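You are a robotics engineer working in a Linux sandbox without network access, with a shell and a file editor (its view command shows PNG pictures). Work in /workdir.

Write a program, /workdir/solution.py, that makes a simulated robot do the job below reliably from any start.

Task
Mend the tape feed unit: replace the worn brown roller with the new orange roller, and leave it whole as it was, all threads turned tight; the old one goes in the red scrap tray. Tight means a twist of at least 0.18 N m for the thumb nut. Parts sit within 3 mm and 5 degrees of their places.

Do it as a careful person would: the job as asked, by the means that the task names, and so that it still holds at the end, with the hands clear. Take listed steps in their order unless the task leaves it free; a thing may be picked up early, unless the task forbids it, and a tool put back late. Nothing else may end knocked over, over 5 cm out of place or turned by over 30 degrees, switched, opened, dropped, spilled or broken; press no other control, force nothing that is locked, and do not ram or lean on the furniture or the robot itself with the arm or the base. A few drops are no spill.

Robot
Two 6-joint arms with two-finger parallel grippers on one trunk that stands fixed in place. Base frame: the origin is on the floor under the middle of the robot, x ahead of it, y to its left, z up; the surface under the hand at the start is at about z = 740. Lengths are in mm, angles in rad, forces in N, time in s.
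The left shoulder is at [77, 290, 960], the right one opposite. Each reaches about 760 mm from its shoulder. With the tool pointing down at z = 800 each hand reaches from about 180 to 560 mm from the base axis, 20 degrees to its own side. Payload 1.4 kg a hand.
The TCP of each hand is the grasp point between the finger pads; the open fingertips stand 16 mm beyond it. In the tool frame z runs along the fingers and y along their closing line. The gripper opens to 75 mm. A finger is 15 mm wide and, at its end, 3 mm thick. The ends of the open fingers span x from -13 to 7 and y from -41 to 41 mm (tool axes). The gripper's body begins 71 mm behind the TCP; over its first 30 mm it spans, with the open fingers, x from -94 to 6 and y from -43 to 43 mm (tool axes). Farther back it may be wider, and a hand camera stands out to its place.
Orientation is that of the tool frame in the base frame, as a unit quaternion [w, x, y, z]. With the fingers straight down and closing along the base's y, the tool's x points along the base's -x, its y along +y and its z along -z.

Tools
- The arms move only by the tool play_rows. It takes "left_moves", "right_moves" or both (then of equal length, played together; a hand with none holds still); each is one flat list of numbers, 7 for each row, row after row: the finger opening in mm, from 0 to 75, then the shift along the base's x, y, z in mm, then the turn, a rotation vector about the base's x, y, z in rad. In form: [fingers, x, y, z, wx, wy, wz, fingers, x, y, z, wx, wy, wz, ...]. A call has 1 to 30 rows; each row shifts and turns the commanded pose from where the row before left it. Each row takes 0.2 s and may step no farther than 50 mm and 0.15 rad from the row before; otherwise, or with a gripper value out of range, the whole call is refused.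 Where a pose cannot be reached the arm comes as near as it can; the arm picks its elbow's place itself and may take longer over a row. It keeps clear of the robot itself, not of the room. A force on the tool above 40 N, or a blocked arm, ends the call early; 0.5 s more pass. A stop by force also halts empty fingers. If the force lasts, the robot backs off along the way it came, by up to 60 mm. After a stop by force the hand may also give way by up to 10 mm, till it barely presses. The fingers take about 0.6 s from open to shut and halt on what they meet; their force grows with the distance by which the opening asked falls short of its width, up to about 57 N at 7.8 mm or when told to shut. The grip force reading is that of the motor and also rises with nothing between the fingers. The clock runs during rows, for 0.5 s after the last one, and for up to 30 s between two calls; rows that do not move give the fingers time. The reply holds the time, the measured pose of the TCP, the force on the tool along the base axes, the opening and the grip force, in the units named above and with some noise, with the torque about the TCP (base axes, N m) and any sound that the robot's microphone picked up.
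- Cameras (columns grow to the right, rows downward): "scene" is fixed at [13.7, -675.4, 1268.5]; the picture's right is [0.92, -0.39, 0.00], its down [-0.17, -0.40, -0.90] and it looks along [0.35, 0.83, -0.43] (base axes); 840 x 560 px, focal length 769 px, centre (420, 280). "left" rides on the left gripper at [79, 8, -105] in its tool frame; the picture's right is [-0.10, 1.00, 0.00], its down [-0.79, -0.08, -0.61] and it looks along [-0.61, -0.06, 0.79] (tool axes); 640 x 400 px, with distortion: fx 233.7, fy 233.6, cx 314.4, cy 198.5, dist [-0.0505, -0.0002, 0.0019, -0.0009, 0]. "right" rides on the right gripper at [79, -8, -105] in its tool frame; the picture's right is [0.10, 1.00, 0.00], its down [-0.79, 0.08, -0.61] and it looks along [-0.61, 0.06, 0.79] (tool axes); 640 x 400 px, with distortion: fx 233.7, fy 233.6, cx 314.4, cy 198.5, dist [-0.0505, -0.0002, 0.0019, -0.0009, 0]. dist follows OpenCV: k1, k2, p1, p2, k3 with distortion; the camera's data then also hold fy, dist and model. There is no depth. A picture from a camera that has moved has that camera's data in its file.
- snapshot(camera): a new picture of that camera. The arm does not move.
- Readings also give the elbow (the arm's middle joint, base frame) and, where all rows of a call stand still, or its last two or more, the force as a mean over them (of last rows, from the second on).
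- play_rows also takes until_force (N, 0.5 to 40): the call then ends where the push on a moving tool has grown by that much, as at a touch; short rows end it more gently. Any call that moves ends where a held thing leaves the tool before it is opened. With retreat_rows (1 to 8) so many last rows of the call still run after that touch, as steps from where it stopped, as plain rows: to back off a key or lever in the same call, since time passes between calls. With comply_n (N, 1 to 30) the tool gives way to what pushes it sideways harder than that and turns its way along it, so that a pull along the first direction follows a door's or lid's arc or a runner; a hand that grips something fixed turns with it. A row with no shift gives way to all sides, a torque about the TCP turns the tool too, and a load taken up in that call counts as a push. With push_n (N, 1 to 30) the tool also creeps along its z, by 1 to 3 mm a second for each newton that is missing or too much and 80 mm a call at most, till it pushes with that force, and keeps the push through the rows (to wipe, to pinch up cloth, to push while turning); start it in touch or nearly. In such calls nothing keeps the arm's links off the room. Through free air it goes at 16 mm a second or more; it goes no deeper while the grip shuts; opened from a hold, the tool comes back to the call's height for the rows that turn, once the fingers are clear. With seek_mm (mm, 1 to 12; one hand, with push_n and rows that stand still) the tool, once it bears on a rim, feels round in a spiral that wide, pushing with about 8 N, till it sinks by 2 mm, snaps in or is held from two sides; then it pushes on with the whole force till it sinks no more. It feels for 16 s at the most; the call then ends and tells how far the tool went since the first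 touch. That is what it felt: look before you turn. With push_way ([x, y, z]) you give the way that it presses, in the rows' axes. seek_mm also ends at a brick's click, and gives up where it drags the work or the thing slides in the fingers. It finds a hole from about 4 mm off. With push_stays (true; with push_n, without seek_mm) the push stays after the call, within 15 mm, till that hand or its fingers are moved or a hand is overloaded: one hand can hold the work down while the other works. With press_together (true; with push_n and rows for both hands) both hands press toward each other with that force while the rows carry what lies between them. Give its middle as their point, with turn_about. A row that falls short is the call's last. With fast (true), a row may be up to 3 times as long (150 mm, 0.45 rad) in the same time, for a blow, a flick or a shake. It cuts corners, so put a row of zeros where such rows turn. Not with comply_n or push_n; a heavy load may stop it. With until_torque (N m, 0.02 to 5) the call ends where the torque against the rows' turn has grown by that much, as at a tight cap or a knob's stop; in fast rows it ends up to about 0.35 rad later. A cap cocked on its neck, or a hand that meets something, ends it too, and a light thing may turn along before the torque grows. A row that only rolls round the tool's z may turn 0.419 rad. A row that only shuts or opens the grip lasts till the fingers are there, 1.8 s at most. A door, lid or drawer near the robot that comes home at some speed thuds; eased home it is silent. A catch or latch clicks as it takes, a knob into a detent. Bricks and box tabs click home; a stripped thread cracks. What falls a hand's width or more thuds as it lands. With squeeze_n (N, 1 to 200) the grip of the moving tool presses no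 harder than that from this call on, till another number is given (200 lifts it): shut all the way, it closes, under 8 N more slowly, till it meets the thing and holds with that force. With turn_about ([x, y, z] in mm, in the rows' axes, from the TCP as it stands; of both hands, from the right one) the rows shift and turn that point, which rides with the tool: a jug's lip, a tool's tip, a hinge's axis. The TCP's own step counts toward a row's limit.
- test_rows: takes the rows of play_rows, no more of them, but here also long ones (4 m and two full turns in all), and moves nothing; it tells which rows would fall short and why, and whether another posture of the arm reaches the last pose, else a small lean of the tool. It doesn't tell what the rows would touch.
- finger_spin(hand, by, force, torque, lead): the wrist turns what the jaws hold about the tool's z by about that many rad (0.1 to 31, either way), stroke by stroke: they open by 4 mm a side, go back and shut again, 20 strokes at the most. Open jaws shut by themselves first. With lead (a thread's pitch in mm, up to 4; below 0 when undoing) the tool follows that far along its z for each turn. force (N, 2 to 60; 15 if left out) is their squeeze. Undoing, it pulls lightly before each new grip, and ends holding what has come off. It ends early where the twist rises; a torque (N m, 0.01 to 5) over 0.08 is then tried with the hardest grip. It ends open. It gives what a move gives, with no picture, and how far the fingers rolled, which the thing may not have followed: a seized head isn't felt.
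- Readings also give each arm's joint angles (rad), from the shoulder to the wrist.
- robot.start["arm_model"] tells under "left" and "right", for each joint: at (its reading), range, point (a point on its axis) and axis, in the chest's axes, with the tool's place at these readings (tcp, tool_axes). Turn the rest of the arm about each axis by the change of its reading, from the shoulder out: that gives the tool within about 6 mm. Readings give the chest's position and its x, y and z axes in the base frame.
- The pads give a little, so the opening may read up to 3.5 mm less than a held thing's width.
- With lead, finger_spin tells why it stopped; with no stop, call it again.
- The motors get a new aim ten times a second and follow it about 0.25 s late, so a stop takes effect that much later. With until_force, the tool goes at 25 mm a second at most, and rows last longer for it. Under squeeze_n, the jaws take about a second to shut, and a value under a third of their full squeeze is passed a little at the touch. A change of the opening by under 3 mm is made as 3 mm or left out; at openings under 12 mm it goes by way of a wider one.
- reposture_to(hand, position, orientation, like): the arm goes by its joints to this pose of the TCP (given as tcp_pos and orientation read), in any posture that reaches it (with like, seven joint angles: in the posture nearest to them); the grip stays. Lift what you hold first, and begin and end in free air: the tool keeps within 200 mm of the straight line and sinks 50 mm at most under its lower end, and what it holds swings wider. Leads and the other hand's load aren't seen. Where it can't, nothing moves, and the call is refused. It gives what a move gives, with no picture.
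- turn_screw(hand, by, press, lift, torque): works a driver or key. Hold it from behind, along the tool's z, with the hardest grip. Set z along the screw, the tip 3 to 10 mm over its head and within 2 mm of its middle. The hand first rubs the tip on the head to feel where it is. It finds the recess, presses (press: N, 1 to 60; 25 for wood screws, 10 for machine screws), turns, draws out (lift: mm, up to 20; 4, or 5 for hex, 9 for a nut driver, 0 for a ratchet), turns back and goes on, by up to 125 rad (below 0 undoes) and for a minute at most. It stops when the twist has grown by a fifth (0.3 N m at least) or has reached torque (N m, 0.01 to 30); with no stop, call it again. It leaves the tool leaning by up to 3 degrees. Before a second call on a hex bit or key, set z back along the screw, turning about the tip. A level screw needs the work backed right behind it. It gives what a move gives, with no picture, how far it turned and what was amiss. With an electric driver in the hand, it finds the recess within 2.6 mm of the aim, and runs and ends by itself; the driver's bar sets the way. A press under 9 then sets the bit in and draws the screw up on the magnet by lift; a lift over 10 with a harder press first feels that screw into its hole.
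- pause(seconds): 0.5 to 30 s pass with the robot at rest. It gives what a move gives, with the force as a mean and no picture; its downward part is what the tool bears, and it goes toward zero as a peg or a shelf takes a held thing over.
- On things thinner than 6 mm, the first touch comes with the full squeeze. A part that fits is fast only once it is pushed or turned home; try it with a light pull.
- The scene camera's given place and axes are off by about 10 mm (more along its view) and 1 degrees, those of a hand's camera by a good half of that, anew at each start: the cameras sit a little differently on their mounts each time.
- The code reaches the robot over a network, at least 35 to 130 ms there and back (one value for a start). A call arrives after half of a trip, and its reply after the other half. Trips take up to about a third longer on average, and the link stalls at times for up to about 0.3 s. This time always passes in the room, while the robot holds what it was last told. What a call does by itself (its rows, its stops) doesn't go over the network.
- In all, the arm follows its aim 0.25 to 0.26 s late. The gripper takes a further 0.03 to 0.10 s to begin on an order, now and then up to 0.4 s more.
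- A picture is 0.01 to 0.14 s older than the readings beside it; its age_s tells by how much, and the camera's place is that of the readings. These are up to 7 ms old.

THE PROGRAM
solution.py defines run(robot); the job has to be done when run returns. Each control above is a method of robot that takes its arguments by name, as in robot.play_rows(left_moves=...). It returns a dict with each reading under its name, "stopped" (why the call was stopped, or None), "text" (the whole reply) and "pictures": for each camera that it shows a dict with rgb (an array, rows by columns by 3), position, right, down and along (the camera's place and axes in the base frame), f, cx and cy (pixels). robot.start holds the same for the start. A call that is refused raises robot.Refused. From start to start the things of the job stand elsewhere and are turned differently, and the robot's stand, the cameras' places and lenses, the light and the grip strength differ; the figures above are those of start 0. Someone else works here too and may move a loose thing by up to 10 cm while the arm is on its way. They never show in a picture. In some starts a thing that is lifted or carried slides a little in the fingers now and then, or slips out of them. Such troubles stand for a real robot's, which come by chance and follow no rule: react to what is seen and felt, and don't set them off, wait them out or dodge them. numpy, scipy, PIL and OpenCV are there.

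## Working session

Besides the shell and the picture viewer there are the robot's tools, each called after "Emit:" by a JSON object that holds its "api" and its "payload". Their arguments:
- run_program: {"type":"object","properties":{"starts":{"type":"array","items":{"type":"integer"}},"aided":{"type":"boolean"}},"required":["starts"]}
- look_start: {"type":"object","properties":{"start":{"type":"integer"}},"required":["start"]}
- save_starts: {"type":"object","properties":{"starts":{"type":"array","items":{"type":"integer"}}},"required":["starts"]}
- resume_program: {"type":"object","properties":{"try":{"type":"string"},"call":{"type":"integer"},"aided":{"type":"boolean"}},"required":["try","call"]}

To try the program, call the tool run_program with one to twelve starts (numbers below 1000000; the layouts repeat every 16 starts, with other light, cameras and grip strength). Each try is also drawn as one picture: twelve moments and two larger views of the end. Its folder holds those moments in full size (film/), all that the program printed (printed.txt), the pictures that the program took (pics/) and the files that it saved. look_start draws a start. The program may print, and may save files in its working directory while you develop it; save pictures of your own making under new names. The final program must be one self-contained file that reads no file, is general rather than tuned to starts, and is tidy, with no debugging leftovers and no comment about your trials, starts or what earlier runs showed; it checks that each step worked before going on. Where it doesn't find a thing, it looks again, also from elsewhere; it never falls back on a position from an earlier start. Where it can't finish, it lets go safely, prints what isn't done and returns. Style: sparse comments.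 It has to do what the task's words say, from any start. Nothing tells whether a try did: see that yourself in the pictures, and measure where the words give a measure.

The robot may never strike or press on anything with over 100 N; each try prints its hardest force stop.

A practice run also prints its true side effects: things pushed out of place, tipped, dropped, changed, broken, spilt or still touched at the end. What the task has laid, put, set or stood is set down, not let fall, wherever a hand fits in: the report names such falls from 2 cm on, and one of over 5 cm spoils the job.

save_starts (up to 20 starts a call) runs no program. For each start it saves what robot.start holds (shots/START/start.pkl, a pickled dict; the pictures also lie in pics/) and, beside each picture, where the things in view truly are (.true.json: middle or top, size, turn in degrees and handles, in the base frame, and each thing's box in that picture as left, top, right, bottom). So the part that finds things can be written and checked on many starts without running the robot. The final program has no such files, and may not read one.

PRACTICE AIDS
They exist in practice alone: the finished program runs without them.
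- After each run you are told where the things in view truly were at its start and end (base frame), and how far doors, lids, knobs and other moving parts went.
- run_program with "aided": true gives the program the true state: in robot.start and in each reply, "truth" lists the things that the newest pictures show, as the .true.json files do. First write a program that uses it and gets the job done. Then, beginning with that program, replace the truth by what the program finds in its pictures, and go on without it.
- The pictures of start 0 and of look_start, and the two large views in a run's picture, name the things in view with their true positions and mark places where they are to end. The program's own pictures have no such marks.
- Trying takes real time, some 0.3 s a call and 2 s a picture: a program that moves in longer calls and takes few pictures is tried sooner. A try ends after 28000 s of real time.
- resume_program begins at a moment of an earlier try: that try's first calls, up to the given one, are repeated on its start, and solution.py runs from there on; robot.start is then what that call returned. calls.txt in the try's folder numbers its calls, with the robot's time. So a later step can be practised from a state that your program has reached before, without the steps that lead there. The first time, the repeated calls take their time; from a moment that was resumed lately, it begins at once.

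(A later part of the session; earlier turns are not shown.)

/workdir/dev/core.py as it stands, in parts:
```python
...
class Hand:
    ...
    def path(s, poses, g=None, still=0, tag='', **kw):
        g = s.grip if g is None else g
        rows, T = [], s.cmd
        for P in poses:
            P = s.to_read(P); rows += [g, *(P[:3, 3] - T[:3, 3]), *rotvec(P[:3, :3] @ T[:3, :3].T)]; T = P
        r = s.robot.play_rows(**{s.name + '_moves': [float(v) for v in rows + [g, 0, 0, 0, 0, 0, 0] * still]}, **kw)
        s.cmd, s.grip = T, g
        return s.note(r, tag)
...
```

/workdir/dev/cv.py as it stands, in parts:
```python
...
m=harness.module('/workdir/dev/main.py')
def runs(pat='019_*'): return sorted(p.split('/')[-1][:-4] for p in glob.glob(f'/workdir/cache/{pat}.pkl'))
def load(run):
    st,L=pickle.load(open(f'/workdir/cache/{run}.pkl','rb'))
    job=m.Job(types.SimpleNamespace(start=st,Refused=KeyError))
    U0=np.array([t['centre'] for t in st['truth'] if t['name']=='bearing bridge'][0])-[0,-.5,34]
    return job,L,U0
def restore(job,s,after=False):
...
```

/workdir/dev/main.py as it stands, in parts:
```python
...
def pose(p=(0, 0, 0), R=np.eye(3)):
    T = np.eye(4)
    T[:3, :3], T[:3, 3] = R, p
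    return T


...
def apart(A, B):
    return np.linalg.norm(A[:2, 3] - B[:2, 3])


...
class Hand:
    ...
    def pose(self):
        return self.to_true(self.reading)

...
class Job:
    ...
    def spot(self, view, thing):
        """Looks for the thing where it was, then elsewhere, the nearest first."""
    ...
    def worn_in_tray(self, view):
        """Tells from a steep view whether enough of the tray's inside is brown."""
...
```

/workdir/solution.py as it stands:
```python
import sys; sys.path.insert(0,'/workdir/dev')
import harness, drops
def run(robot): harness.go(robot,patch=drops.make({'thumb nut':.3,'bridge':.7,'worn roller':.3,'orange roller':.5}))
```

```bash
cd /workdir; sed -n 1060,1571p dev/main.py
```

```text
                raise Setback(f'the {hand.name} camera does not find the unit')
            self.take_stock(view)
            hand.travel(hand.rest_pose, 0)
            self.take_stock(self.look(hand))
        for thing in (self.tray, self.new):
            if thing.pose is None:
                self.find(self.hands[0], thing)

    def take_stock(self, view):
        for thing in (self.tray, self.new):
            if thing.pose is None:
                self.spot(view, thing)
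        self.map_table(view)

    # Planning

    def loose_parts(self):
        return [part for part in self.parts if part.pose is not None and not part.mounted and not part.lost]

    def obstacles(self, but=()):
        trunk = np.eye(4), (-300, -600, 0), (162, 600, 865)
        things = [t for t in (self.tray, *self.loose_parts()) if t.pose is not None and t not in but]
        return [trunk, *self.unit_boxes(), *(thing.box() for thing in things)]

    def hidden_share(self, hand, part, poses):
        """How much of the part the camera would not see, with the tool just over each pose."""
        eyes = np.array([(raised(P, CLOSE) @ inv(hand.mount))[:3, 3] for P in poses])
        points = apply(poses[0], PAD) + grid([-7, 7], [-7, 7], [0])
        return np.mean([np.any([between(box, X, eyes) for box in self.obstacles([part])], 0) for X in points], 0)

    def rate(self, hand, part, poses, but=(), seated=False, shut=False):
        """The merit of each pose of the tool at the part. After setbacks, chance has a say, so that tries differ."""
        margin = np.minimum(hand.margin(poses), hand.margin([aloft(P) for P in poses]))
        merit, fair = 40 * np.minimum(margin, 0.35), margin > 0.07
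        if hand.holding:
            yaws = hand.unwound(np.array([yaw_of(P) for P in (hand.pose(), *poses)]))
            merit -= (2 if part.round else 30) * abs(yaws[1:] - yaws[0])
        if not seated:
            points = hand_points(0 if shut else part.opening)
            X = np.array([apply(raised(P, 3), points) for P in poses])
            gap = np.min([box_gap(X, box).min(1) for box in self.obstacles([part, *but])], 0)
            past_table = np.minimum(cell_value(self.room, X) + 0.5 * (X[..., 2] - TABLE), 0).min(1)
            merit += np.minimum(gap, 25) - 25 + 0.5 * past_table + self.setbacks * self.dice.random(len(poses))
            merit -= 0 if hand.holding else 150 * self.hidden_share(hand, part, poses) ** 2
            fair &= [all(apart(P, T) > 40 or angle(P, T) > 0.35 for T in hand.barred) for P in poses]
            fair &= (gap > (10 if hand.holding else 2)) & (X[..., 2].min(1) > min(TABLE, part.footing()[2]))
        return np.where(fair, merit, -np.inf)

    def best_grip(self, hand, part, T, but=(), grasp=None):
        """The best yaw of the hand for the part at T, after its merit; None if there is none."""
        seated = part.seat is not None and apart(T, part.seat) < 1 and T[2, 3] > PLATE - 5
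        free = part.round and not seated
        yaws = hand.unwound(np.arange(24) * np.pi / 12 if free else yaw_of(T) + np.array([-1, 1]) * np.pi / 2)
        poses = [tool_pose(part, part.grasp if grasp is None else grasp, T, yaw) for yaw in yaws]
        merit = self.rate(hand, part, poses, but, seated)
        return (merit.max(), yaws[merit.argmax()]) if np.isfinite(merit.max()) else None

    def any_grip(self, part):
        """The hand and the grip for a part however it lies, best such that it can be stood up."""
        options = []
        yaws = np.arange(24) * np.pi / 12 if part.round else yaw_of(part.pose) + np.array([-1, 1]) * np.pi / 2
        for hand in self.hands:
            grips = [(*grip, *offset) for grip in grid(hand.unwound(yaws), part.leans) for offset in part.offsets]
            poses = [part.grip_pose(*grip) for grip in grips]
            for P, (_, lean, along, across), merit in zip(poses, grips, self.rate(hand, part, poses)):
                needed = part.upright_lean(inv(P) @ part.pose)
                tilt_left = np.pi if needed is None else abs(needed - np.clip(needed, *part.leans[[0, -1]]))
                merit -= 60 * tilt_left + 10 * abs(lean - LEAN) + 0.25 * abs(along) + 1.2 * abs(across)
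                options.append((merit, hand, yaw_of(P), lean, along, across))
        merit, *grip = max(options, key=lambda option: option[0])
        return grip if np.isfinite(merit) else None

    def free_places(self, hand, taker):
        """Pose and yaw for the load at bare places from which the taker can pick it again, the nearest first."""
        part, here = hand.part, hand.load_pose()
        needed = part.upright_lean(hand.grasp)
        lean = LEAN if needed is None else np.clip(needed, *part.leans[[0, -1]])
        rest = part.resting((hand_pose(UP, np.pi / 2, lean) @ hand.grasp)[:3, :3]) if part.round else np.eye(4)
        offsets = grid(np.arange(-270, 30, 15), np.arange(-360, 361, 15), [TABLE - PLATE])
        places = sorted((self.unit.pose @ pose(offset) for offset in offsets),
                        key=lambda T: apart(T, here) + 0.5 * apart(T, self.unit.pose))
        spine = line((0, -part.length / 2, 0), (0, part.length / 2, 0), 9, part.width / part.length / 2)[0]
        X = np.array([apply(T, spine + 5 * UP) for T in places])
        gaps = [box_gap(X, box) for box in self.obstacles([part])]
        gaps += [box_gap(X, p.box()) - 15 for p in self.loose_parts() if p is not part]
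        gaps = np.min(gaps, (0, 2))
        for least_gap, least_merit in ((45, -5), (25, -25), (15, -np.inf)):
            for T, points, gap in zip(places, X, gaps):
                if gap > least_gap and cell_value(self.room, points).min() > 35:
                    grips = [self.best_grip(hand, part, T @ rest, grasp=hand.grasp), self.best_grip(taker, part, T)]
                    if all(grips) and min(grips)[0] > least_merit:
                        yield T @ rest, grips[0][1]

    def swing(self, hand, nut):
        """The widest run of yaws through which the hand can turn the nut."""
        yaws = -hand.side * np.pi / 4 + np.radians(np.arange(-175, 176, 5))
        poses = [tool_pose(nut, nut.grasp, nut.seat, yaw) for yaw in yaws]
        fair = np.minimum(hand.margin(poses), hand.margin([aloft(T) for T in poses])) > 0.08
        ends = np.flatnonzero(np.diff(np.r_[0, fair, 0])).reshape(-1, 2)
        return max(((yaws[a], yaws[b - 1]) for a, b in ends), key=np.ptp, default=(0, 0))

    def nut_hand(self, nut):
        hand = max(self.hands, key=lambda h: np.ptp(self.swing(h, nut)) - 0.002 * apart(h.rest_pose, nut.seat))
        if np.ptp(self.swing(hand, nut)) < 1:
            raise Impasse('no hand can turn the thumb nut')
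        return hand

    def best_hand(self, part, goal, but=()):
        """The hand that reaches the goal; if both do, one that reaches the part as well."""
        def merit(hand):
            grips = [self.best_grip(hand, part, T, but) for T in (goal, level(part.pose))]
            at_work = 0.01 * apart(hand.pose(), hand.rest_pose)
            return [grip is not None for grip in grips], sum(grip[0] for grip in grips if grip) + at_work

        hand = max(self.hands, key=merit)
        if not merit(hand)[0][0]:
            raise Impasse(f'no hand gets at the place of the {part.name}')
        return hand

    # Picking and placing

    def reach_in(self, hand, T, yaw):
        """Brings the open fingers round a part that sits on the unit."""
        goal = hand.pose_for(T, yaw)
        hand.travel(aloft(goal), hand.part.opening)
        self.look_at_unit(hand)
        hand.move(raised(goal, 20))
        view = self.look_at_unit(hand)
        hand.move(raised(goal, 14), goal, step=8)
        return view

    def grip_for(self, hand, part, T, but=()):
        grip = self.best_grip(hand, part, T, but)
        if grip is None:
            raise Setback(f'the {hand.name} hand has no room for the {part.name}')
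        return grip[1]

    def close_in(self, hand, part, yaw, lean=LEAN, along=0.0, across=0.0):
        """Brings the open fingers round a loose part, unless it lies otherwise than was thought."""
        at, tilt = part.footing(), part.pose[2, 2]

        def as_thought():
            return np.linalg.norm(part.footing() - at) < 20 and abs(part.pose[2, 2] - tilt) < 0.1 and not part.mounted

        hovers = [aloft(part.grip_pose(yaw, a, along)) for a in (max(lean, LEAN), lean)]
        hand.travel(hovers[0] if hand.margin(hovers)[0] > 0.05 else hovers[1], part.opening)
        self.find(hand, part)
        if not as_thought():
            return False
        self.other(hand).rest()
        hand.travel(raised(part.grip_pose(yaw, lean, along, across), CLOSE), part.opening)
        at = part.footing()
        if not self.spot(self.look(hand), part) and not self.setbacks:
            raise Setback(f'the {part.name} does not show from close by')
        if not as_thought():
            return False
        goal = part.grip_pose(yaw, lean, along, across)
        hand.move(raised(goal, 22), raised(goal, 9), step=10)
        hand.aim = hand.reading
        hand.move(raised(goal, 1.8), step=3)
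        if part.missed:
            hand.sink(12)
        hand.grasp = inv(part.grip_pose(yaw, lean, along)) @ part.pose
        return True

    def pick(self, hand, part, yaw, *grip):
        self.other(hand).rest()
        hand.prepare(part)
        if part.mounted:
            self.reach_in(hand, part.pose, yaw)
        elif not self.close_in(hand, part, yaw, *grip):
            return False
        hand.shut()
        hand.holding, mounted, part.mounted = True, part.mounted, False
        if mounted and hand.pull(part.entry + 8, 30) < part.entry:
            hand.sink(part.entry + 10, give=9)
            hand.release()
            part.pose, part.mounted = part.seat, True
            raise Setback(f'the {part.name} sticks')
        hand.move(aloft(hand.pose()), step=20)
        return True

    def fetch(self, hand, part):
        """Gets the part into this hand. If it has fallen over or is out of reach, it is first put somewhere better."""
        for _ in range(10):
            grip = part.stands() and self.best_grip(hand, part, part.pose)
            if not grip:
                self.shift(part, hand)
            elif self.pick(hand, part, grip[1]):
                return
        raise Setback(f'the {part.name} cannot be picked')

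    def shift(self, part, taker=None):
        if part.mounted:
            hand = self.best_hand(part, part.pose)
            grip = hand, self.grip_for(hand, part, part.pose)
        else:
            grip = self.any_grip(part) if part.round or part.pose[2, 2] > 0.5 else None
        if grip is None:
            self.drag_clear(part)
        elif self.pick(grip[0], part, *grip[1:]):
            self.park(grip[0], taker)

    def drag_clear(self, part):
        """Where the fingers have no room round a part, their shut tips draw it into the open. That also lays a bridge flat."""
        X, boxes = apply(part.pose, part.hull), self.obstacles([part])
        ways = circle(1, 0)[0] if part.round else apply(upright((0, 0, 0), yaw_of(part.pose)), [(1, 0, 0), (-1, 0, 0)])
        way = max(ways, key=lambda d: min(box_gap(X + 25 * d + 9 * UP, box).min() for box in boxes))
        middle = apply(part.pose, part.middle)
        top = middle + (((X - middle) @ way).max() / 2 - 3) * way + (X[:, 2].max() - middle[2] + 6) * UP
        poses = [hand_pose(top, yaw, 0) for yaw in np.arange(24) * np.pi / 12]
        merits = np.array([self.rate(hand, part, poses, shut=True) for hand in self.hands])
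        if not np.isfinite(merits.max()):
            raise Setback(f'no hand gets at the {part.name}')
        hand, goal = self.hands[merits.max(1).argmax()], poses[merits.max(0).argmax()]
        self.other(hand).rest()
        hand.prepare(part)
        hand.travel(aloft(goal), 0)
        for height in (25, 8):
            self.spot(self.look(hand), part)
            moved = apply(part.pose, part.middle) - middle
            if np.linalg.norm(moved) > 20:
                return
            hand.move(pose(moved + height * UP) @ goal, step=12)
        hand.sink(18)
        start, push, pressed = hand.pose(), hand.push, hand.to_true(hand.aim)
        for d in range(5, 55, 5):
            pressed = raised(pressed, np.clip(hand.push - push - 5, -4, 8) / 4)
            if hand.play([(0, pose(d * way) @ pressed)]) or apart(hand.pose(), start) > (25 if top[2] < PLATE else 9):
                break
        hand.move(aloft(hand.pose()), step=15)
        hand.release()
        self.find(hand, part)

    def set_down(self, hand, T, yaw):
        hand.move(aloft(hand.pose_for(T, yaw)), hand.pose_for(raised(T, 9), yaw), step=20)
        if not hand.sink(apply(hand.pose(), PAD)[2] - TABLE + 15):
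            raise Setback(f'the {hand.part.name} found no footing')
        hand.release()
        hand.move(aloft(hand.pose()))

    def park(self, hand, taker=None):
        part = hand.part
        for T, yaw in self.free_places(hand, taker or hand):
            aside = T if part.round else T @ pose((45, 0, 0))
            hand.travel(aloft(hand.pose_for(aside, yaw)))
            if self.is_bare(self.look(hand), part, T):
                self.set_down(hand, T, yaw)
                return self.find(hand, part)
        raise Impasse(f'there is no room to put the {part.name} down')

    def is_bare(self, view, part, T):
        u, shown = view.from_above(TABLE, self.masked(view, self.obstacles([part])[1:]))
        half = np.array([part.width, part.length, 0]) / 2
        shown &= box_gap(np.dstack([CELLS, np.full(shown.shape, TABLE)]), (level(T), -half, half + UP)) < 15
        white = (view.pixel(view.layers['white'], u) > 150) & ~view.green(u)
        taken = shown & (white | (view.pixel(view.layers['warm'], u) > 25))
        if taken.sum() * CELL ** 2 < 120:
            return True
        self.room = np.minimum(self.room, CELL * distance_transform_edt(~taken))
        return False

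    def line_up(self, hand, T, yaw):
        """Brings the load to T, each time from above, so that the arm's lag is the same and drops out."""
        for _ in range(6):
            hand.move(hand.pose_for(raised(T, 6), yaw), hand.pose_for(T, yaw), step=4)
            self.look_at_unit(hand)
            hand.aim = hand.reading
            error = inv(hand.pose_for(T, yaw) @ hand.grasp) @ hand.load_pose()
            if np.linalg.norm(error[:2, 3]) < 0.6 and (hand.part.round or abs(yaw_of(error)) < 0.007):
                return

    def offers(self, hand, yaw):
        """Holds the load over its pins again and again, a little nearer or farther along the camera's view."""
        part = hand.part
        toward = -np.array([np.cos(yaw), np.sin(yaw), 0])
        for offset in (0, 1.5, -1.5, 0, 3, -3):
            if not part.round:
                hand.travel(aloft(hand.pose_for(part.seat @ pose((-85, 0, 0)), yaw)))
                if not self.look(hand).load_seen:
                    raise Setback(f'the {part.name} does not show in the fingers')
            hand.travel(aloft(hand.pose_for(part.seat, yaw)))
            self.look_at_unit(hand)
            if hand.barely_holds() or angle(hand.pose_for(part.seat, yaw), hand_pose(UP, yaw)) > 0.25:
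                raise Setback(f'the {part.name} has slid in the fingers')
            self.line_up(hand, pose(offset * toward) @ raised(part.seat, part.entry + 4), yaw)
            yield
            hand.move(aloft(hand.pose()), step=15)
        raise Setback(f'the {part.name} does not go on')

    def load_lift(self, hand):
        self.look(hand)
        return (inv(hand.part.seat) @ hand.load_pose())[2, 3]

    # The steps

    def take_off(self, part, floor=TABLE):
        """Done when the part lies no higher than the floor: a nut that fell on the plate waits till the bridge is off."""
        for _ in range(5):
            if part.footing()[2] < floor + 20:
                return
            if part.mounted and part in self.nuts:
                self.park(self.unscrew(part))
            else:
                self.shift(part)
        raise Setback(f'the {part.name} is still on the unit')

    def unscrew(self, nut):
        hand = self.nut_hand(nut)
        self.other(hand).rest()
        hand.prepare(nut)
        low, high = self.swing(hand, nut)
        lift = self.lift_on_pin(self.reach_in(hand, nut.seat, low), nut) or 0.0
        back = []
        for stroke in range(int(10 * 2 * np.pi / (high - low))):
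            T = raised(nut.seat, np.clip(lift, 0, THREAD_START - NUT_SEAT))
            hand.shut(back + [(nut.opening, hand.pose_for(T, low))], 200)
            before = hand.pose()[2, 3]
            end = low if stroke == 0 and lift > 4 else high  # it may already be loose
            hand.play([(0, P) for P in hand.arc(T, low, end, 7)], fast=True)
            lift += PITCH * (end - low) / (2 * np.pi)
            if (lift > 3.5 or hand.pose()[2, 3] - before > 3) and hand.comes_free():
                hand.holding, nut.mounted = True, False
                hand.move(aloft(hand.pose()), step=20)
                return hand
            back = [(nut.opening, P) for P in [None, *hand.arc(raised(T, 4), end, low, -3.5)]]
        hand.release()
        raise Setback('the thumb nut does not come off')

    def tell_rollers_apart(self):
        hand = self.best_hand(self.worn, self.worn.seat)
        self.other(hand).rest()
        hand.prepare(self.worn)
        hand.travel(aloft(hand.pose_for(self.worn.seat, self.grip_for(hand, self.worn, self.worn.seat))), self.worn.opening)
        view = self.look_at_unit(hand)
        tints = {y: view.tint(inv(view.place) @ self.unit.pose, circle(12, 25, (0, y))[0]).sum() for y in (-AXLE, AXLE)}
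        if not np.ptp(list(tints.values())) > 0.25:
            raise Setback('the rollers cannot be told apart')
        self.seat(self.worn, max(tints, key=tints.get), 0, AXLE_TOP)
        self.new.seat, self.new.entry = self.worn.seat, self.worn.entry

    def scrap(self):
        worn, tray = self.worn, self.tray
        if apart(worn.pose, tray.pose) < 30:
            return
        hand = self.best_hand(worn, raised(tray.pose, 4), [tray])
        self.fetch(hand, worn)
        for _ in range(4):
            T = raised(tray.pose, 4)
            yaw = self.grip_for(hand, worn, T, [tray])
            hand.travel(aloft(hand.pose_for(T, yaw)))
            self.find(hand, tray)
            if apart(tray.pose, hand.load_pose()) < 25:
                break
        else:
            raise Setback('the tray is not where it seemed')
        self.set_down(hand, raised(tray.pose, 4), yaw)
        if not self.worn_in_tray(self.look(hand)):
            worn.lost = True
            raise Setback('the worn roller does not show in the tray')

    def worn_in_tray(self, view):
        """Tells from a steep view whether enough of the tray's inside is brown."""
        if apart(view.place, self.tray.pose) > 0.8 * (view.place[2, 3] - TABLE) or not self.spot(view, self.tray):
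            return False
        X = apply(inv(view.place) @ self.tray.pose, grid(np.arange(-44, 45, 2), np.arange(-54, 55, 2), [18]))
        u = view.project(X)
        r, g, b = view.pixel(view.rgb, u[view.shown(u, view.hidden)]).T
        return 4 * ((r > g) & (r - g < 0.42 * r) & (g - b > 0.06 * r)).sum() > 400

    def put_on(self, part):
        if part.mounted and part.pose[2, 3] < part.seat[2, 3] + 2:
            return
        hand = self.best_hand(part, part.seat)
        self.fetch(hand, part)
        for _ in self.offers(hand, self.grip_for(hand, part, part.seat)):
            hand.sink(part.entry + 14, 4, 6)
            lift = self.load_lift(hand)
            if 3 < lift < part.entry - 4:
                hand.sink(lift + 12, 4, 13)
                lift = self.load_lift(hand)
            if lift < 3:
                break
        hand.release()
        part.pose, part.mounted = part.seat, True
        hand.move(raised(hand.pose(), 25), step=12)
        hand.move(aloft(hand.pose()))
        view = self.look(hand)
        lift = self.lift_on_pin(view, part) or 0.0
        if lift > 4 or not part.has_tint(view, inv(view.place) @ part.seat):
            part.lost, part.mounted = True, False
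            raise Setback(f'the {part.name} does not sit in its place')

    def screw_on(self, nut):
        hand = self.nut_hand(nut)
        low, high = self.swing(hand, nut)
        if not nut.mounted:
            self.fetch(hand, nut)
            for _ in self.offers(hand, high):
                hand.sink(15, give=5)
                T = pose((0, 0, (inv(nut.seat) @ hand.load_pose())[2, 3] - 4)) @ nut.seat
                hand.play([(0, P) for P in hand.arc(T, high, low, -1)], fast=True)
                if not hand.comes_free():
                    break
            hand.release()
            nut.pose, nut.mounted = nut.seat, True
            hand.move(raised(hand.pose(), 25))
        self.other(hand).rest()
        hand.prepare(nut)
        self.run_down(hand, nut, low, high)
        self.tighten(hand, nut, high)
        hand.move(aloft(hand.pose()))

    def nut_lift(self, view, nut):
        lift = self.lift_on_pin(view, nut)
        if lift is None:
            nut.lost, nut.mounted = True, False
            raise Setback('the thumb nut is not on its stud')
        return max(lift, 0.0)

    def run_down(self, hand, nut, low, high):
        lift = self.nut_lift(self.reach_in(hand, raised(nut.seat, THREAD_START - NUT_SEAT), high), nut)
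        back = []
        for _ in range(int(10 * 2 * np.pi / (high - low))):
            T = raised(nut.seat, lift)
            hand.shut(back + [(nut.opening, hand.pose_for(T, high))])
            stopped = hand.play([(0, P) for P in hand.arc(T, high, low, -0.5)], fast=True, until_torque=0.2)
            lift = max(lift - PITCH * (high - low) / (2 * np.pi), 0)
            back = [(nut.opening, P) for P in [None, *hand.arc(T, hand.unwound(yaw_of(hand.pose())), high)]]
            if stopped or lift == 0:
                hand.play(back, fast=True)
                lift, back = self.nut_lift(self.look_at_unit(hand), nut), []
                if stopped and lift < 4.5:
                    return
        hand.release()
        raise Setback('the thumb nut does not run down')

    def tighten(self, hand, nut, high):
        """Turns till the pads slip on the nut, which keeps the thread from harm, and measures that twist."""
        for squeeze in (40, 200):
            hand.move(hand.pose_for(nut.seat, high), hand.pose_for(nut.seat, high - 0.3))
            friction = hand.torque
            hand.shut(squeeze=squeeze)
            twists = []
            for yaw in high - 0.3 - 0.17 * np.arange(1, 9):
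                hand.play([(0, T) for T in hand.way([hand.pose_for(nut.seat, yaw)], 5, 0.06)])
                twists.append(hand.torque - friction)
            hand.release()
            if sorted(twists)[-3] > 0.22:
                return
        raise Setback('the thumb nut does not get tight')

    def recover(self):
        for hand in self.hands:
            if not hand.holding and hand.part is not None and hand.opening == 0:
                hand.release()
            if apart(hand.pose(), hand.rest_pose) > 40:
                hand.move(aloft(hand.pose()), step=15)
            if hand.holding:
                self.park(hand)
        for part in self.parts:
            if part.lost:
                self.find(self.nearest_hand(part), part)
                self.look_closer(self.nearest_hand(part), part)

    def attempt(self, step):
        for self.setbacks in range(8):
            try:
                if self.setbacks:
                    self.recover()
                return step()
            except Setback as setback:
                print(f'Trying again: {setback}.')
        raise Impasse('too many setbacks')

    def withdraw(self):
        def let_go():
            if hand.holding:
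                hand.sink(hand.pose()[2, 3] - TABLE, 4, 6)
            if hand.holding or hand.part and hand.opening == 0:
                hand.release()

        for hand in sorted(self.hands, key=lambda h: h.pose()[2, 3]):
            for action in (lambda: hand.holding and self.park(hand), let_go, hand.rest):
                try:
                    action()
                except (Setback, Impasse) as trouble:
                    print(f'While withdrawing: {trouble}.')

    def run(self):
        first, second = self.nuts
        steps = [('find the unit, the new roller and the tray', self.survey),
                 ('take the first thumb nut off', lambda: self.take_off(first, PLATE)),
                 ('take the second thumb nut off', lambda: self.take_off(second, PLATE)),
                 ('take the bridge off', lambda: [self.take_off(part) for part in (self.bridge, first, second)]),
                 ('tell which roller is the worn one', self.tell_rollers_apart),
                 ('put the worn roller in the scrap tray', self.scrap),
                 ('put the orange roller on', lambda: self.put_on(self.new)),
                 ('put the bridge back', lambda: self.put_on(self.bridge)),
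                 ('screw the first thumb nut tight', lambda: self.screw_on(first)),
                 ('screw the second thumb nut tight', lambda: self.screw_on(second))]
        try:
            while steps:
                self.attempt(steps[0][1])
                print(f'Done: {steps.pop(0)[0]}.')
        except Impasse as impasse:
            print(f'Stopped, because {impasse}. Not done: {"; ".join(name for name, _ in steps)}.')
        self.withdraw()


def run(robot):
    Job(robot).run()
```

```bash
cd /workdir/dev; cat harness.py; echo ------; cat drops.py; echo ------; cat moved.py; echo -----; cat cv.py; echo ----; cat cache2.py; echo ----; cat t43.py; ls ../cache | head -80
```

```text
"""Dev only: records every reply, can replay an earlier try, prints details."""
import sys, pickle, os, time, traceback, json
sys.path.insert(0,'/workdir/dev')
import numpy as np
np.set_printoptions(precision=1,suppress=True,linewidth=220,legacy='1.25')
class End(BaseException): pass
class Rec:
    def __init__(s, robot, replay=None, upto=None):
        s.robot=robot; s.log=[]; s.old=[]; s.truth={}; s.n=0; s.Refused=getattr(robot,'Refused',type('R',(Exception,),{}))
        if replay:
            L=load(replay); s.start=L[0][2]; s.old=L[1:]
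            if robot is not None: upto=min(range(1,len(L)),key=lambda i:abs(L[i][2].get('time',-9)-robot.start['time'])) if upto is None else upto
            if upto: s.old=s.old[:upto]
        else: s.start=robot.start
        s.f=open('log.pkl','wb') if robot is not None else None
        s.keep('start',{},s.start)
    def keep(s,name,kw,r):
        if s.f: pickle.dump((name,kw,r),s.f); s.f.flush()
        s.last=r
    def __getattr__(s,name):
        def call(**kw):
            s.n+=1
            if s.old:
                n,k,r=s.old.pop(0)
                if n!=name or set(k)!=set(kw): print('REPLAY MISMATCH',s.n,n,name,list(k),list(kw)); raise End()
            elif s.robot is None: raise End()
            else: r=getattr(s.robot,name)(**kw)
            s.keep(name,kw,r); return r
        return call
def load(run):
    L=[]; f=open(f'/workdir/runs/{run}/log.pkl','rb')
    while True:
        try: L.append(pickle.load(f))
        except Exception: return L
def instrument(m,rec):
    deg=np.degrees
    def caller():
        f=sys._getframe(2); n=[]
        while f and len(n)<3:
            if f.f_code.co_filename.endswith('main.py') and f.f_code.co_name not in('<lambda>','attempt','run'): n.append(f.f_code.co_name)
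            f=f.f_back
        return '<'.join(n)
    note=m.Hand.note
    def n2(s,r):
        note(s,r); h=s.name
        if hasattr(s,'aim'):
            T=s.pose(); x=[k for k in r if 'out of reach' in k]
            print(f"#{rec.n} {r['time']:.1f} {h[0]} {caller()[5:]} pad {m.apply(T,m.PAD)} yaw {deg(m.yaw_of(T)):.0f} F {np.array(r[h+'_wrist_force'])} tq {r[h+'_wrist_torque'][2]} g {s.width}",(r['stopped'] or '')[:110],r[x[0]] if x else '',*[f'{k}: {r[k]}' for k in r if 'sound' in k or 'heard' in k or 'micro' in k])
    m.Hand.note=n2
    fit=m.View.fit
    def f2(s,outline,*a,**k):
        f=fit(s,outline,*a,**k); s.__dict__.setdefault('fits',[]).append((outline,f)); FITS.append((getattr(getattr(outline,'__self__',None),'name','fingers').split()[-1][:4],f)); return f
    m.View.fit=f2; FITS=[]
    def flush():
        F=sorted(FITS,key=lambda f:-f[1].merit)[:3] if len(FITS)>4 else FITS; t=(f'[{len(FITS)}] ' if len(FITS)>4 else '')+' '.join(f'{n} {f.match:.2f}({f.merit:.2f})/{f.seen:.2f}' for n,f in F); FITS.clear(); return t
    NAMES={'orange roller':'orange roller','worn roller':'worn brown roller','bridge':'bearing bridge','thumb nut':'thumb nut','scrap tray':'red scrap tray'}
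    st=rec.start.get('truth'); U0=None
    if st:
        c=[t['centre'] for t in st if t['name']=='red scrap tray inside' and 0] 
        n=[t['centre'] for t in st if t['name']=='bearing bridge']
        if n: U0=np.array(n[0])-[0,-.5,34]
    def vs(job,part,T):
        tr=[t for t in rec.last.get('truth') or [] if t['name']==NAMES[part.name]]
        if not tr or U0 is None: return ''
        p=m.apply(m.inv(job.unit.pose)@T,[0,0,part.height/2]); t=min(tr,key=lambda t:np.linalg.norm(t['centre']-U0-p))
        return f"err {p-(t['centre']-U0)} tilt {deg(np.arccos(np.clip(T[2,2],-1,1))):.0f}/{t['tilt']}"
    look=m.Job.look
    def l2(s,h):
        FITS.clear(); v=look(s,h); rec.view=v; rec.job=s
        if v is None: print("look None",flush()); return v
        t=f"#{rec.n} look {caller()} {flush()} sighted {v.sighted} shift {h.shift} {deg(m.rotvec(h.tilt))}"
        if h.holding:
            D=m.inv(h.part.grasp)@h.grasp; L=m.inv(s.unit.pose)@h.load_pose()
            t+=f" grasp {h.grasp[:3,3]-h.part.grasp[:3,3]} {deg(m.rotvec(h.grasp[:3,:3]@h.part.grasp[:3,:3].T))} load {L[:3,3]} {deg(m.yaw_of(L)):.1f} {vs(s,h.part,h.load_pose())}"
        print(t)
        if HOOK: HOOK[0](rec,s,h,v)
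        return v
    m.Job.look=l2
    spot=m.Job.spot
    def s2(s,v,th,*a,**k):
        r=spot(s,v,th,*a,**k); print('     spot',th.name,r,flush(),(m.inv(s.unit.pose)@th.pose)[:3,3] if r else '',vs(s,th,th.pose) if r else ''); return r
    m.Job.spot=s2
    lp=m.Job.lift_on_pin
    def p2(s,v,part):
        r=lp(s,v,part); print('     lift',r and round(r,2),flush(),vs(s,part,m.raised(part.seat,r)) if r is not None else ''); return r
    m.Job.lift_on_pin=p2
HOOK=[]
def module(path):
    import types
    m=types.ModuleType('main'); m.SRC=open(path).read(); exec(compile(m.SRC,'main.py','exec'),m.__dict__); return m
def go(robot,replay=None,upto=None,patch=None,current=False):
    if robot is not None:
        out=sys.stdout; f=open('details.txt','w')
        class Tee:
            def write(s,t):
                f.write(t); f.flush()
                if t.startswith(('Trying','Stopped','While','Traceback','  File','REPLAY')) or 'Error' in t: out.write(t[:150]+'\n')
            def flush(s): out.flush()
        sys.stdout=Tee()
        try: return go2(robot,replay,upto,patch,current)
        finally: sys.stdout=out
    return go2(robot,replay,upto,patch,current)
def go2(robot,replay=None,upto=None,patch=None,current=False):
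    used=f'/workdir/runs/{replay}/used.txt'
    m=module(used if robot is None and not current and os.path.exists(used) else '/workdir/dev/main.py')
    if robot is not None: open('used.txt','w').write(m.SRC)
    rec=Rec(robot,replay,upto); instrument(m,rec); rec.m=m
    if patch: patch(m,rec)
    t=time.time()
    try: m.run(rec)
    except End: print('END')
    except Exception: traceback.print_exc(file=sys.stdout)
    print('wall',time.time()-t)
    return rec
if __name__=='__main__': go(None,sys.argv[1],current=len(sys.argv)>2)
------
"""Dev only: lets held parts fall at random moments, to practise the recovery."""
import numpy as np
def make(chance,most=5):
    def patch(m,rec):
        seed=int(abs(sum(rec.start['left_tcp_pos'])*1e3+sum(rec.start['right_tcp_pos'])*7e4)); rng=np.random.default_rng(seed)
        play=m.Hand.play; st=dict(left=None,count=0,was={})
        def p(h,steps,**o):
            if not h.holding:
                st['was'][h.name]=False; return play(h,steps,**o)
            if not st['was'].get(h.name):
                st['was'][h.name]=True
                c=chance.get(h.part.name,0)
                st['left']=(int(rng.integers(3,16)) if rng.random()<.7 else int(rng.integers(16,60))) if rng.random()<c and st['count']<most else None
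            if st['left'] is None or o: return play(h,steps,**o)
            if st['left']>len(steps): st['left']-=len(steps); return play(h,steps,**o)
            k=st['left']; st['left']=None; st['count']+=1
            if play(h,steps[:k]): return True
            print(f'Trying FORCED DROP of {h.part.name} at {(m.inv(rec.job.unit.pose)@h.load_pose())[:3,3].round()} #{rec.n}')
            h.holding=False; play(h,[(h.width+7,None)]); h.holding=True
            return play(h,[(0,None)])
        m.Hand.play=p
    return patch
------
"""Dev only: rebuilds the state of an earlier try with its own code, then goes on with the present code."""
import sys,io,glob,contextlib,traceback,pickle
import numpy as np, harness
def go(robot,run,oldpatch=None,patch=None,stop_after=99):
    L=harness.load(run); upto=min(range(1,len(L)),key=lambda i:abs(L[i][2].get('time',-9)-robot.start['time']))
    old=harness.module(f'/workdir/runs/{run}/used.txt'); r0=harness.Rec(None,run,upto); harness.instrument(old,r0)
    if oldpatch: oldpatch(old,r0)
    buf=io.StringIO()
    with contextlib.redirect_stdout(buf):
        try: old.run(r0)
        except harness.End: pass
    done=buf.getvalue().count('Done: '); job=r0.job
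    out=sys.stdout; f=open('details.txt','w')
    class Tee:
        def write(s,t):
            f.write(t); f.flush()
            if t.startswith(('Trying','Stopped','While','Traceback','  File','REPLAY','Done')) or 'Error' in t: out.write(t[:150]+'\n')
        def flush(s): out.flush()
    sys.stdout=Tee()
    try:
        m=harness.module('/workdir/dev/main.py'); rec=harness.Rec(robot); rec.start=r0.start; rec.n=upto; rec.job=job; harness.instrument(m,rec)
        if patch: patch(m,rec)
        for o in (job,*job.hands,*[h.arm for h in job.hands],*job.parts,job.unit,job.tray): o.__class__=getattr(m,type(o).__name__)
        for h in job.hands: h.robot=rec
        att=m.Job.attempt; st=[0]
        def attempt(s,step):
            st[0]+=1
            if st[0]<=done: return
            if st[0]>done+stop_after: raise m.Impasse('probe over')
            if st[0]==done+1:
                first=[1]
                def again():
                    if first: first.pop(); raise m.Setback('resumed')
                    return step()
                return att(s,again)
            return att(s,step)
        m.Job.attempt=attempt
        job.run()
    except Exception: traceback.print_exc(file=sys.stdout)
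    finally: sys.stdout=out
-----
"""Rebuilds job/hand/view from the cache."""
import sys,pickle,glob,copy,types
sys.path.insert(0,'/workdir/dev')
import numpy as np, cv2, harness
m=harness.module('/workdir/dev/main.py')
def runs(pat='019_*'): return sorted(p.split('/')[-1][:-4] for p in glob.glob(f'/workdir/cache/{pat}.pkl'))
def load(run):
    st,L=pickle.load(open(f'/workdir/cache/{run}.pkl','rb'))
    job=m.Job(types.SimpleNamespace(start=st,Refused=KeyError))
    U0=np.array([t['centre'] for t in st['truth'] if t['name']=='bearing bridge'][0])-[0,-.5,34]
    return job,L,U0
def restore(job,s,after=False):
    h=job.hands[s['hand']=='right']; h.tool,h.width,h.reading=s['tool'],s['width'],s['reading']
    h.shift,h.tilt,h.grasp=(s['shift2'],s['tilt2'],s['grasp2']) if after else (s['shift'],s['tilt'],s['grasp'])
    h.holding=s['held']; h.part=job.parts[s['holding']] if s['held'] else None
    for t,d in zip((*job.parts,job.unit,job.tray),s['things']): t.__dict__.update(copy.deepcopy(d))
    v=m.View(s['picture']); v.hide_hand(h.tool,h.width)
    if after:
        if h.holding: v.cover(v.hidden,m.apply(h.tool@h.grasp,h.part.corners()))
        v.place,v.sighted=s['place'],s['sighted']
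    return h,v
----
"""cache2.py RUN: stores, for each look, the picture and the state before it"""
import sys,io,contextlib,pickle,copy
sys.path.insert(0,'/workdir/dev')
import numpy as np, harness
run=sys.argv[1]; out=[]
import os,re
def patch(m,rec):
    src=open(f"/workdir/runs/{run}/solution.py").read(); k=re.search(r"patch=(drops.*)\)\s*$",src)
    if k:
        import drops; eval(k.group(1))(m,rec)
    look=m.Job.look
    def l(job,h):
        st=dict(hand=h.name,shift=h.shift.copy(),tilt=h.tilt.copy(),holding=h.holding and job.parts.index(h.part),held=h.holding,grasp=None if h.grasp is None else h.grasp.copy())
        st['things']=[{k:copy.deepcopy(getattr(t,k)) for k in('pose','seat','entry','mounted','lost')} for t in (*job.parts,job.unit,job.tray)]
        v=look(job,h)
        if v is not None:
            f=sys._getframe(1); n=[]
            while f and len(n)<3:
                if f.f_code.co_filename.endswith('main.py'): n.append(f.f_code.co_name)
                f=f.f_back
            st.update(n=rec.n,by='<'.join(n),picture=v.picture,tool=h.tool,width=h.width,reading=h.reading.copy(),place=v.place,sighted=v.sighted,truth=rec.last.get('truth'),grasp2=None if h.grasp is None else h.grasp.copy(),shift2=h.shift.copy(),tilt2=h.tilt.copy())
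            out.append(st)
        return v
    m.Job.look=l
with contextlib.redirect_stdout(io.StringIO()):
    rec=harness.go(None,run,patch=patch)
st=dict(rec.start)
pickle.dump((st,out),open(f'/workdir/cache/{run}.pkl','wb')); print(run,len(out),rec.n)
----
"""Re-runs spot on cached views: RUN:part:lo:hi"""
import sys,time; sys.path.insert(0,'/workdir/dev')
from cv import *
np.set_printoptions(precision=1,suppress=True,linewidth=200)
N=['orange roller','worn brown roller','bearing bridge','thumb nut','thumb nut']
for a in sys.argv[1:]:
    r,k,lo,hi=a.split(':'); k=int(k); run=runs(r[:3]+'*start'+r[4:])[0]
    job,L,U0=load(run); part=job.parts[k]
    for s in L:
        if not int(lo)<=s['n']<=int(hi): continue
        h,v=restore(job,s,True); t0=time.time()
        ok=job.spot(v,part); T=m.inv(job.unit.pose)@part.pose; c=m.apply(T,part.middle)
        tr=[np.array(t['centre'])-U0 for t in s['truth'] or [] if t['name']==N[k]]
        print(r,s['n'],s['by'][:25],'sighted' if v.sighted else '',ok,*([c,'err',min((c-t for t in tr),key=np.linalg.norm) if tr else None,'tilt',np.degrees(np.arccos(min(1,T[2,2]))).round(),'yaw',np.degrees(m.yaw_of(T)).round(),part.mounted] if ok else []),f'{time.time()-t0:.1f}s')
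018_start1.pkl
018_start12.pkl
019_start10.pkl
019_start11.pkl
019_start13.pkl
019_start14.pkl
019_start2.pkl
019_start3.pkl
019_start4.pkl
019_start5.pkl
019_start6.pkl
019_start7.pkl
019_start8.pkl
019_start9.pkl
022_start48.pkl
022_start49.pkl
022_start50.pkl
022_start51.pkl
022_start52.pkl
022_start53.pkl
022_start56.pkl
022_start59.pkl
022_start60.pkl
022_start61.pkl
022_start62.pkl
022_start63.pkl
023_start64.pkl
023_start65.pkl
023_start66.pkl
023_start67.pkl
023_start68.pkl
023_start69.pkl
023_start70.pkl
023_start71.pkl
023_start72.pkl
023_start73.pkl
023_start74.pkl
023_start76.pkl
025_start66.pkl
025_start67.pkl
025_start69.pkl
025_start78.pkl
025_start79.pkl
025_start80.pkl
025_start82.pkl
t30.out
t36_022.out
t36_023.out
t42.out
```

```bash
cd /workdir/dev; cat > t44.py <<'EOF'
"""worn_in_tray on the views taken in scrap"""
import sys,time; sys.path.insert(0,'/workdir/dev')
from cv import *
for run in runs('0[12][9235]_*'):
    job,L,U0=load(run); out=[]
    for s in L:
        if s['by'].startswith('scrap') and not s['held']:
            h,v=restore(job,s,True)
            for p in job.parts: p.missed=False
            old=job.tray.pose.copy()
            out.append((s['n'],bool(job.worn_in_tray(v)),bool(job.spot(v,job.tray)),round(m.apart(old,job.tray.pose),1)))
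    print(run,out,flush=True)
EOF
timeout 560 python t44.py
```

```text
019_start10 [(204, True, True, 4.3)]
019_start11 [(130, True, True, 0.8)]
019_start13 []
019_start14 [(128, True, True, 0.6)]
019_start2 [(129, True, True, 2.2)]
019_start3 [(130, True, True, 3.3)]
019_start4 [(132, True, True, 0.4)]
019_start5 [(132, True, True, 0.9)]
019_start6 [(136, True, True, 1.3)]
019_start7 []
019_start8 [(134, True, True, 2.8)]
019_start9 [(167, True, True, 0.4)]
022_start48 [(138, True, True, 1.3)]
022_start49 [(142, True, True, 0.7)]
022_start50 [(144, True, True, 1.1)]
022_start51 [(135, True, True, 2.9)]
022_start52 [(137, True, True, 1.1)]
022_start53 [(138, True, True, 1.6)]
022_start56 [(135, True, True, 0.5)]
022_start59 [(130, True, True, 3.7)]
022_start60 [(181, True, True, 0.6)]
022_start61 [(159, True, True, 1.3)]
022_start62 [(150, True, True, 6.2)]
022_start63 [(137, True, True, 4.5)]
023_start64 []
023_start65 [(174, True, True, 0.8)]
023_start66 [(150, True, True, 0.9)]
023_start67 []
023_start68 [(193, True, True, 1.2)]
023_start69 [(179, True, True, 0.7)]
023_start70 [(127, True, True, 3.1)]
023_start71 []
023_start72 []
023_start73 []
023_start74 [(140, True, True, 1.9)]
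023_start76 [(186, True, True, 0.5)]
025_start66 [(172, True, True, 1.0)]
025_start67 []
025_start69 []
025_start78 [(136, True, True, 0.3)]
025_start79 [(140, True, True, 0.9)]
025_start80 []
025_start82 [(144, True, True, 4.7)]
```

```bash
cd /workdir; cp dev/main.py solution.py; cp dev/main.py dev/main_026.py
```

```text
(no output)
```

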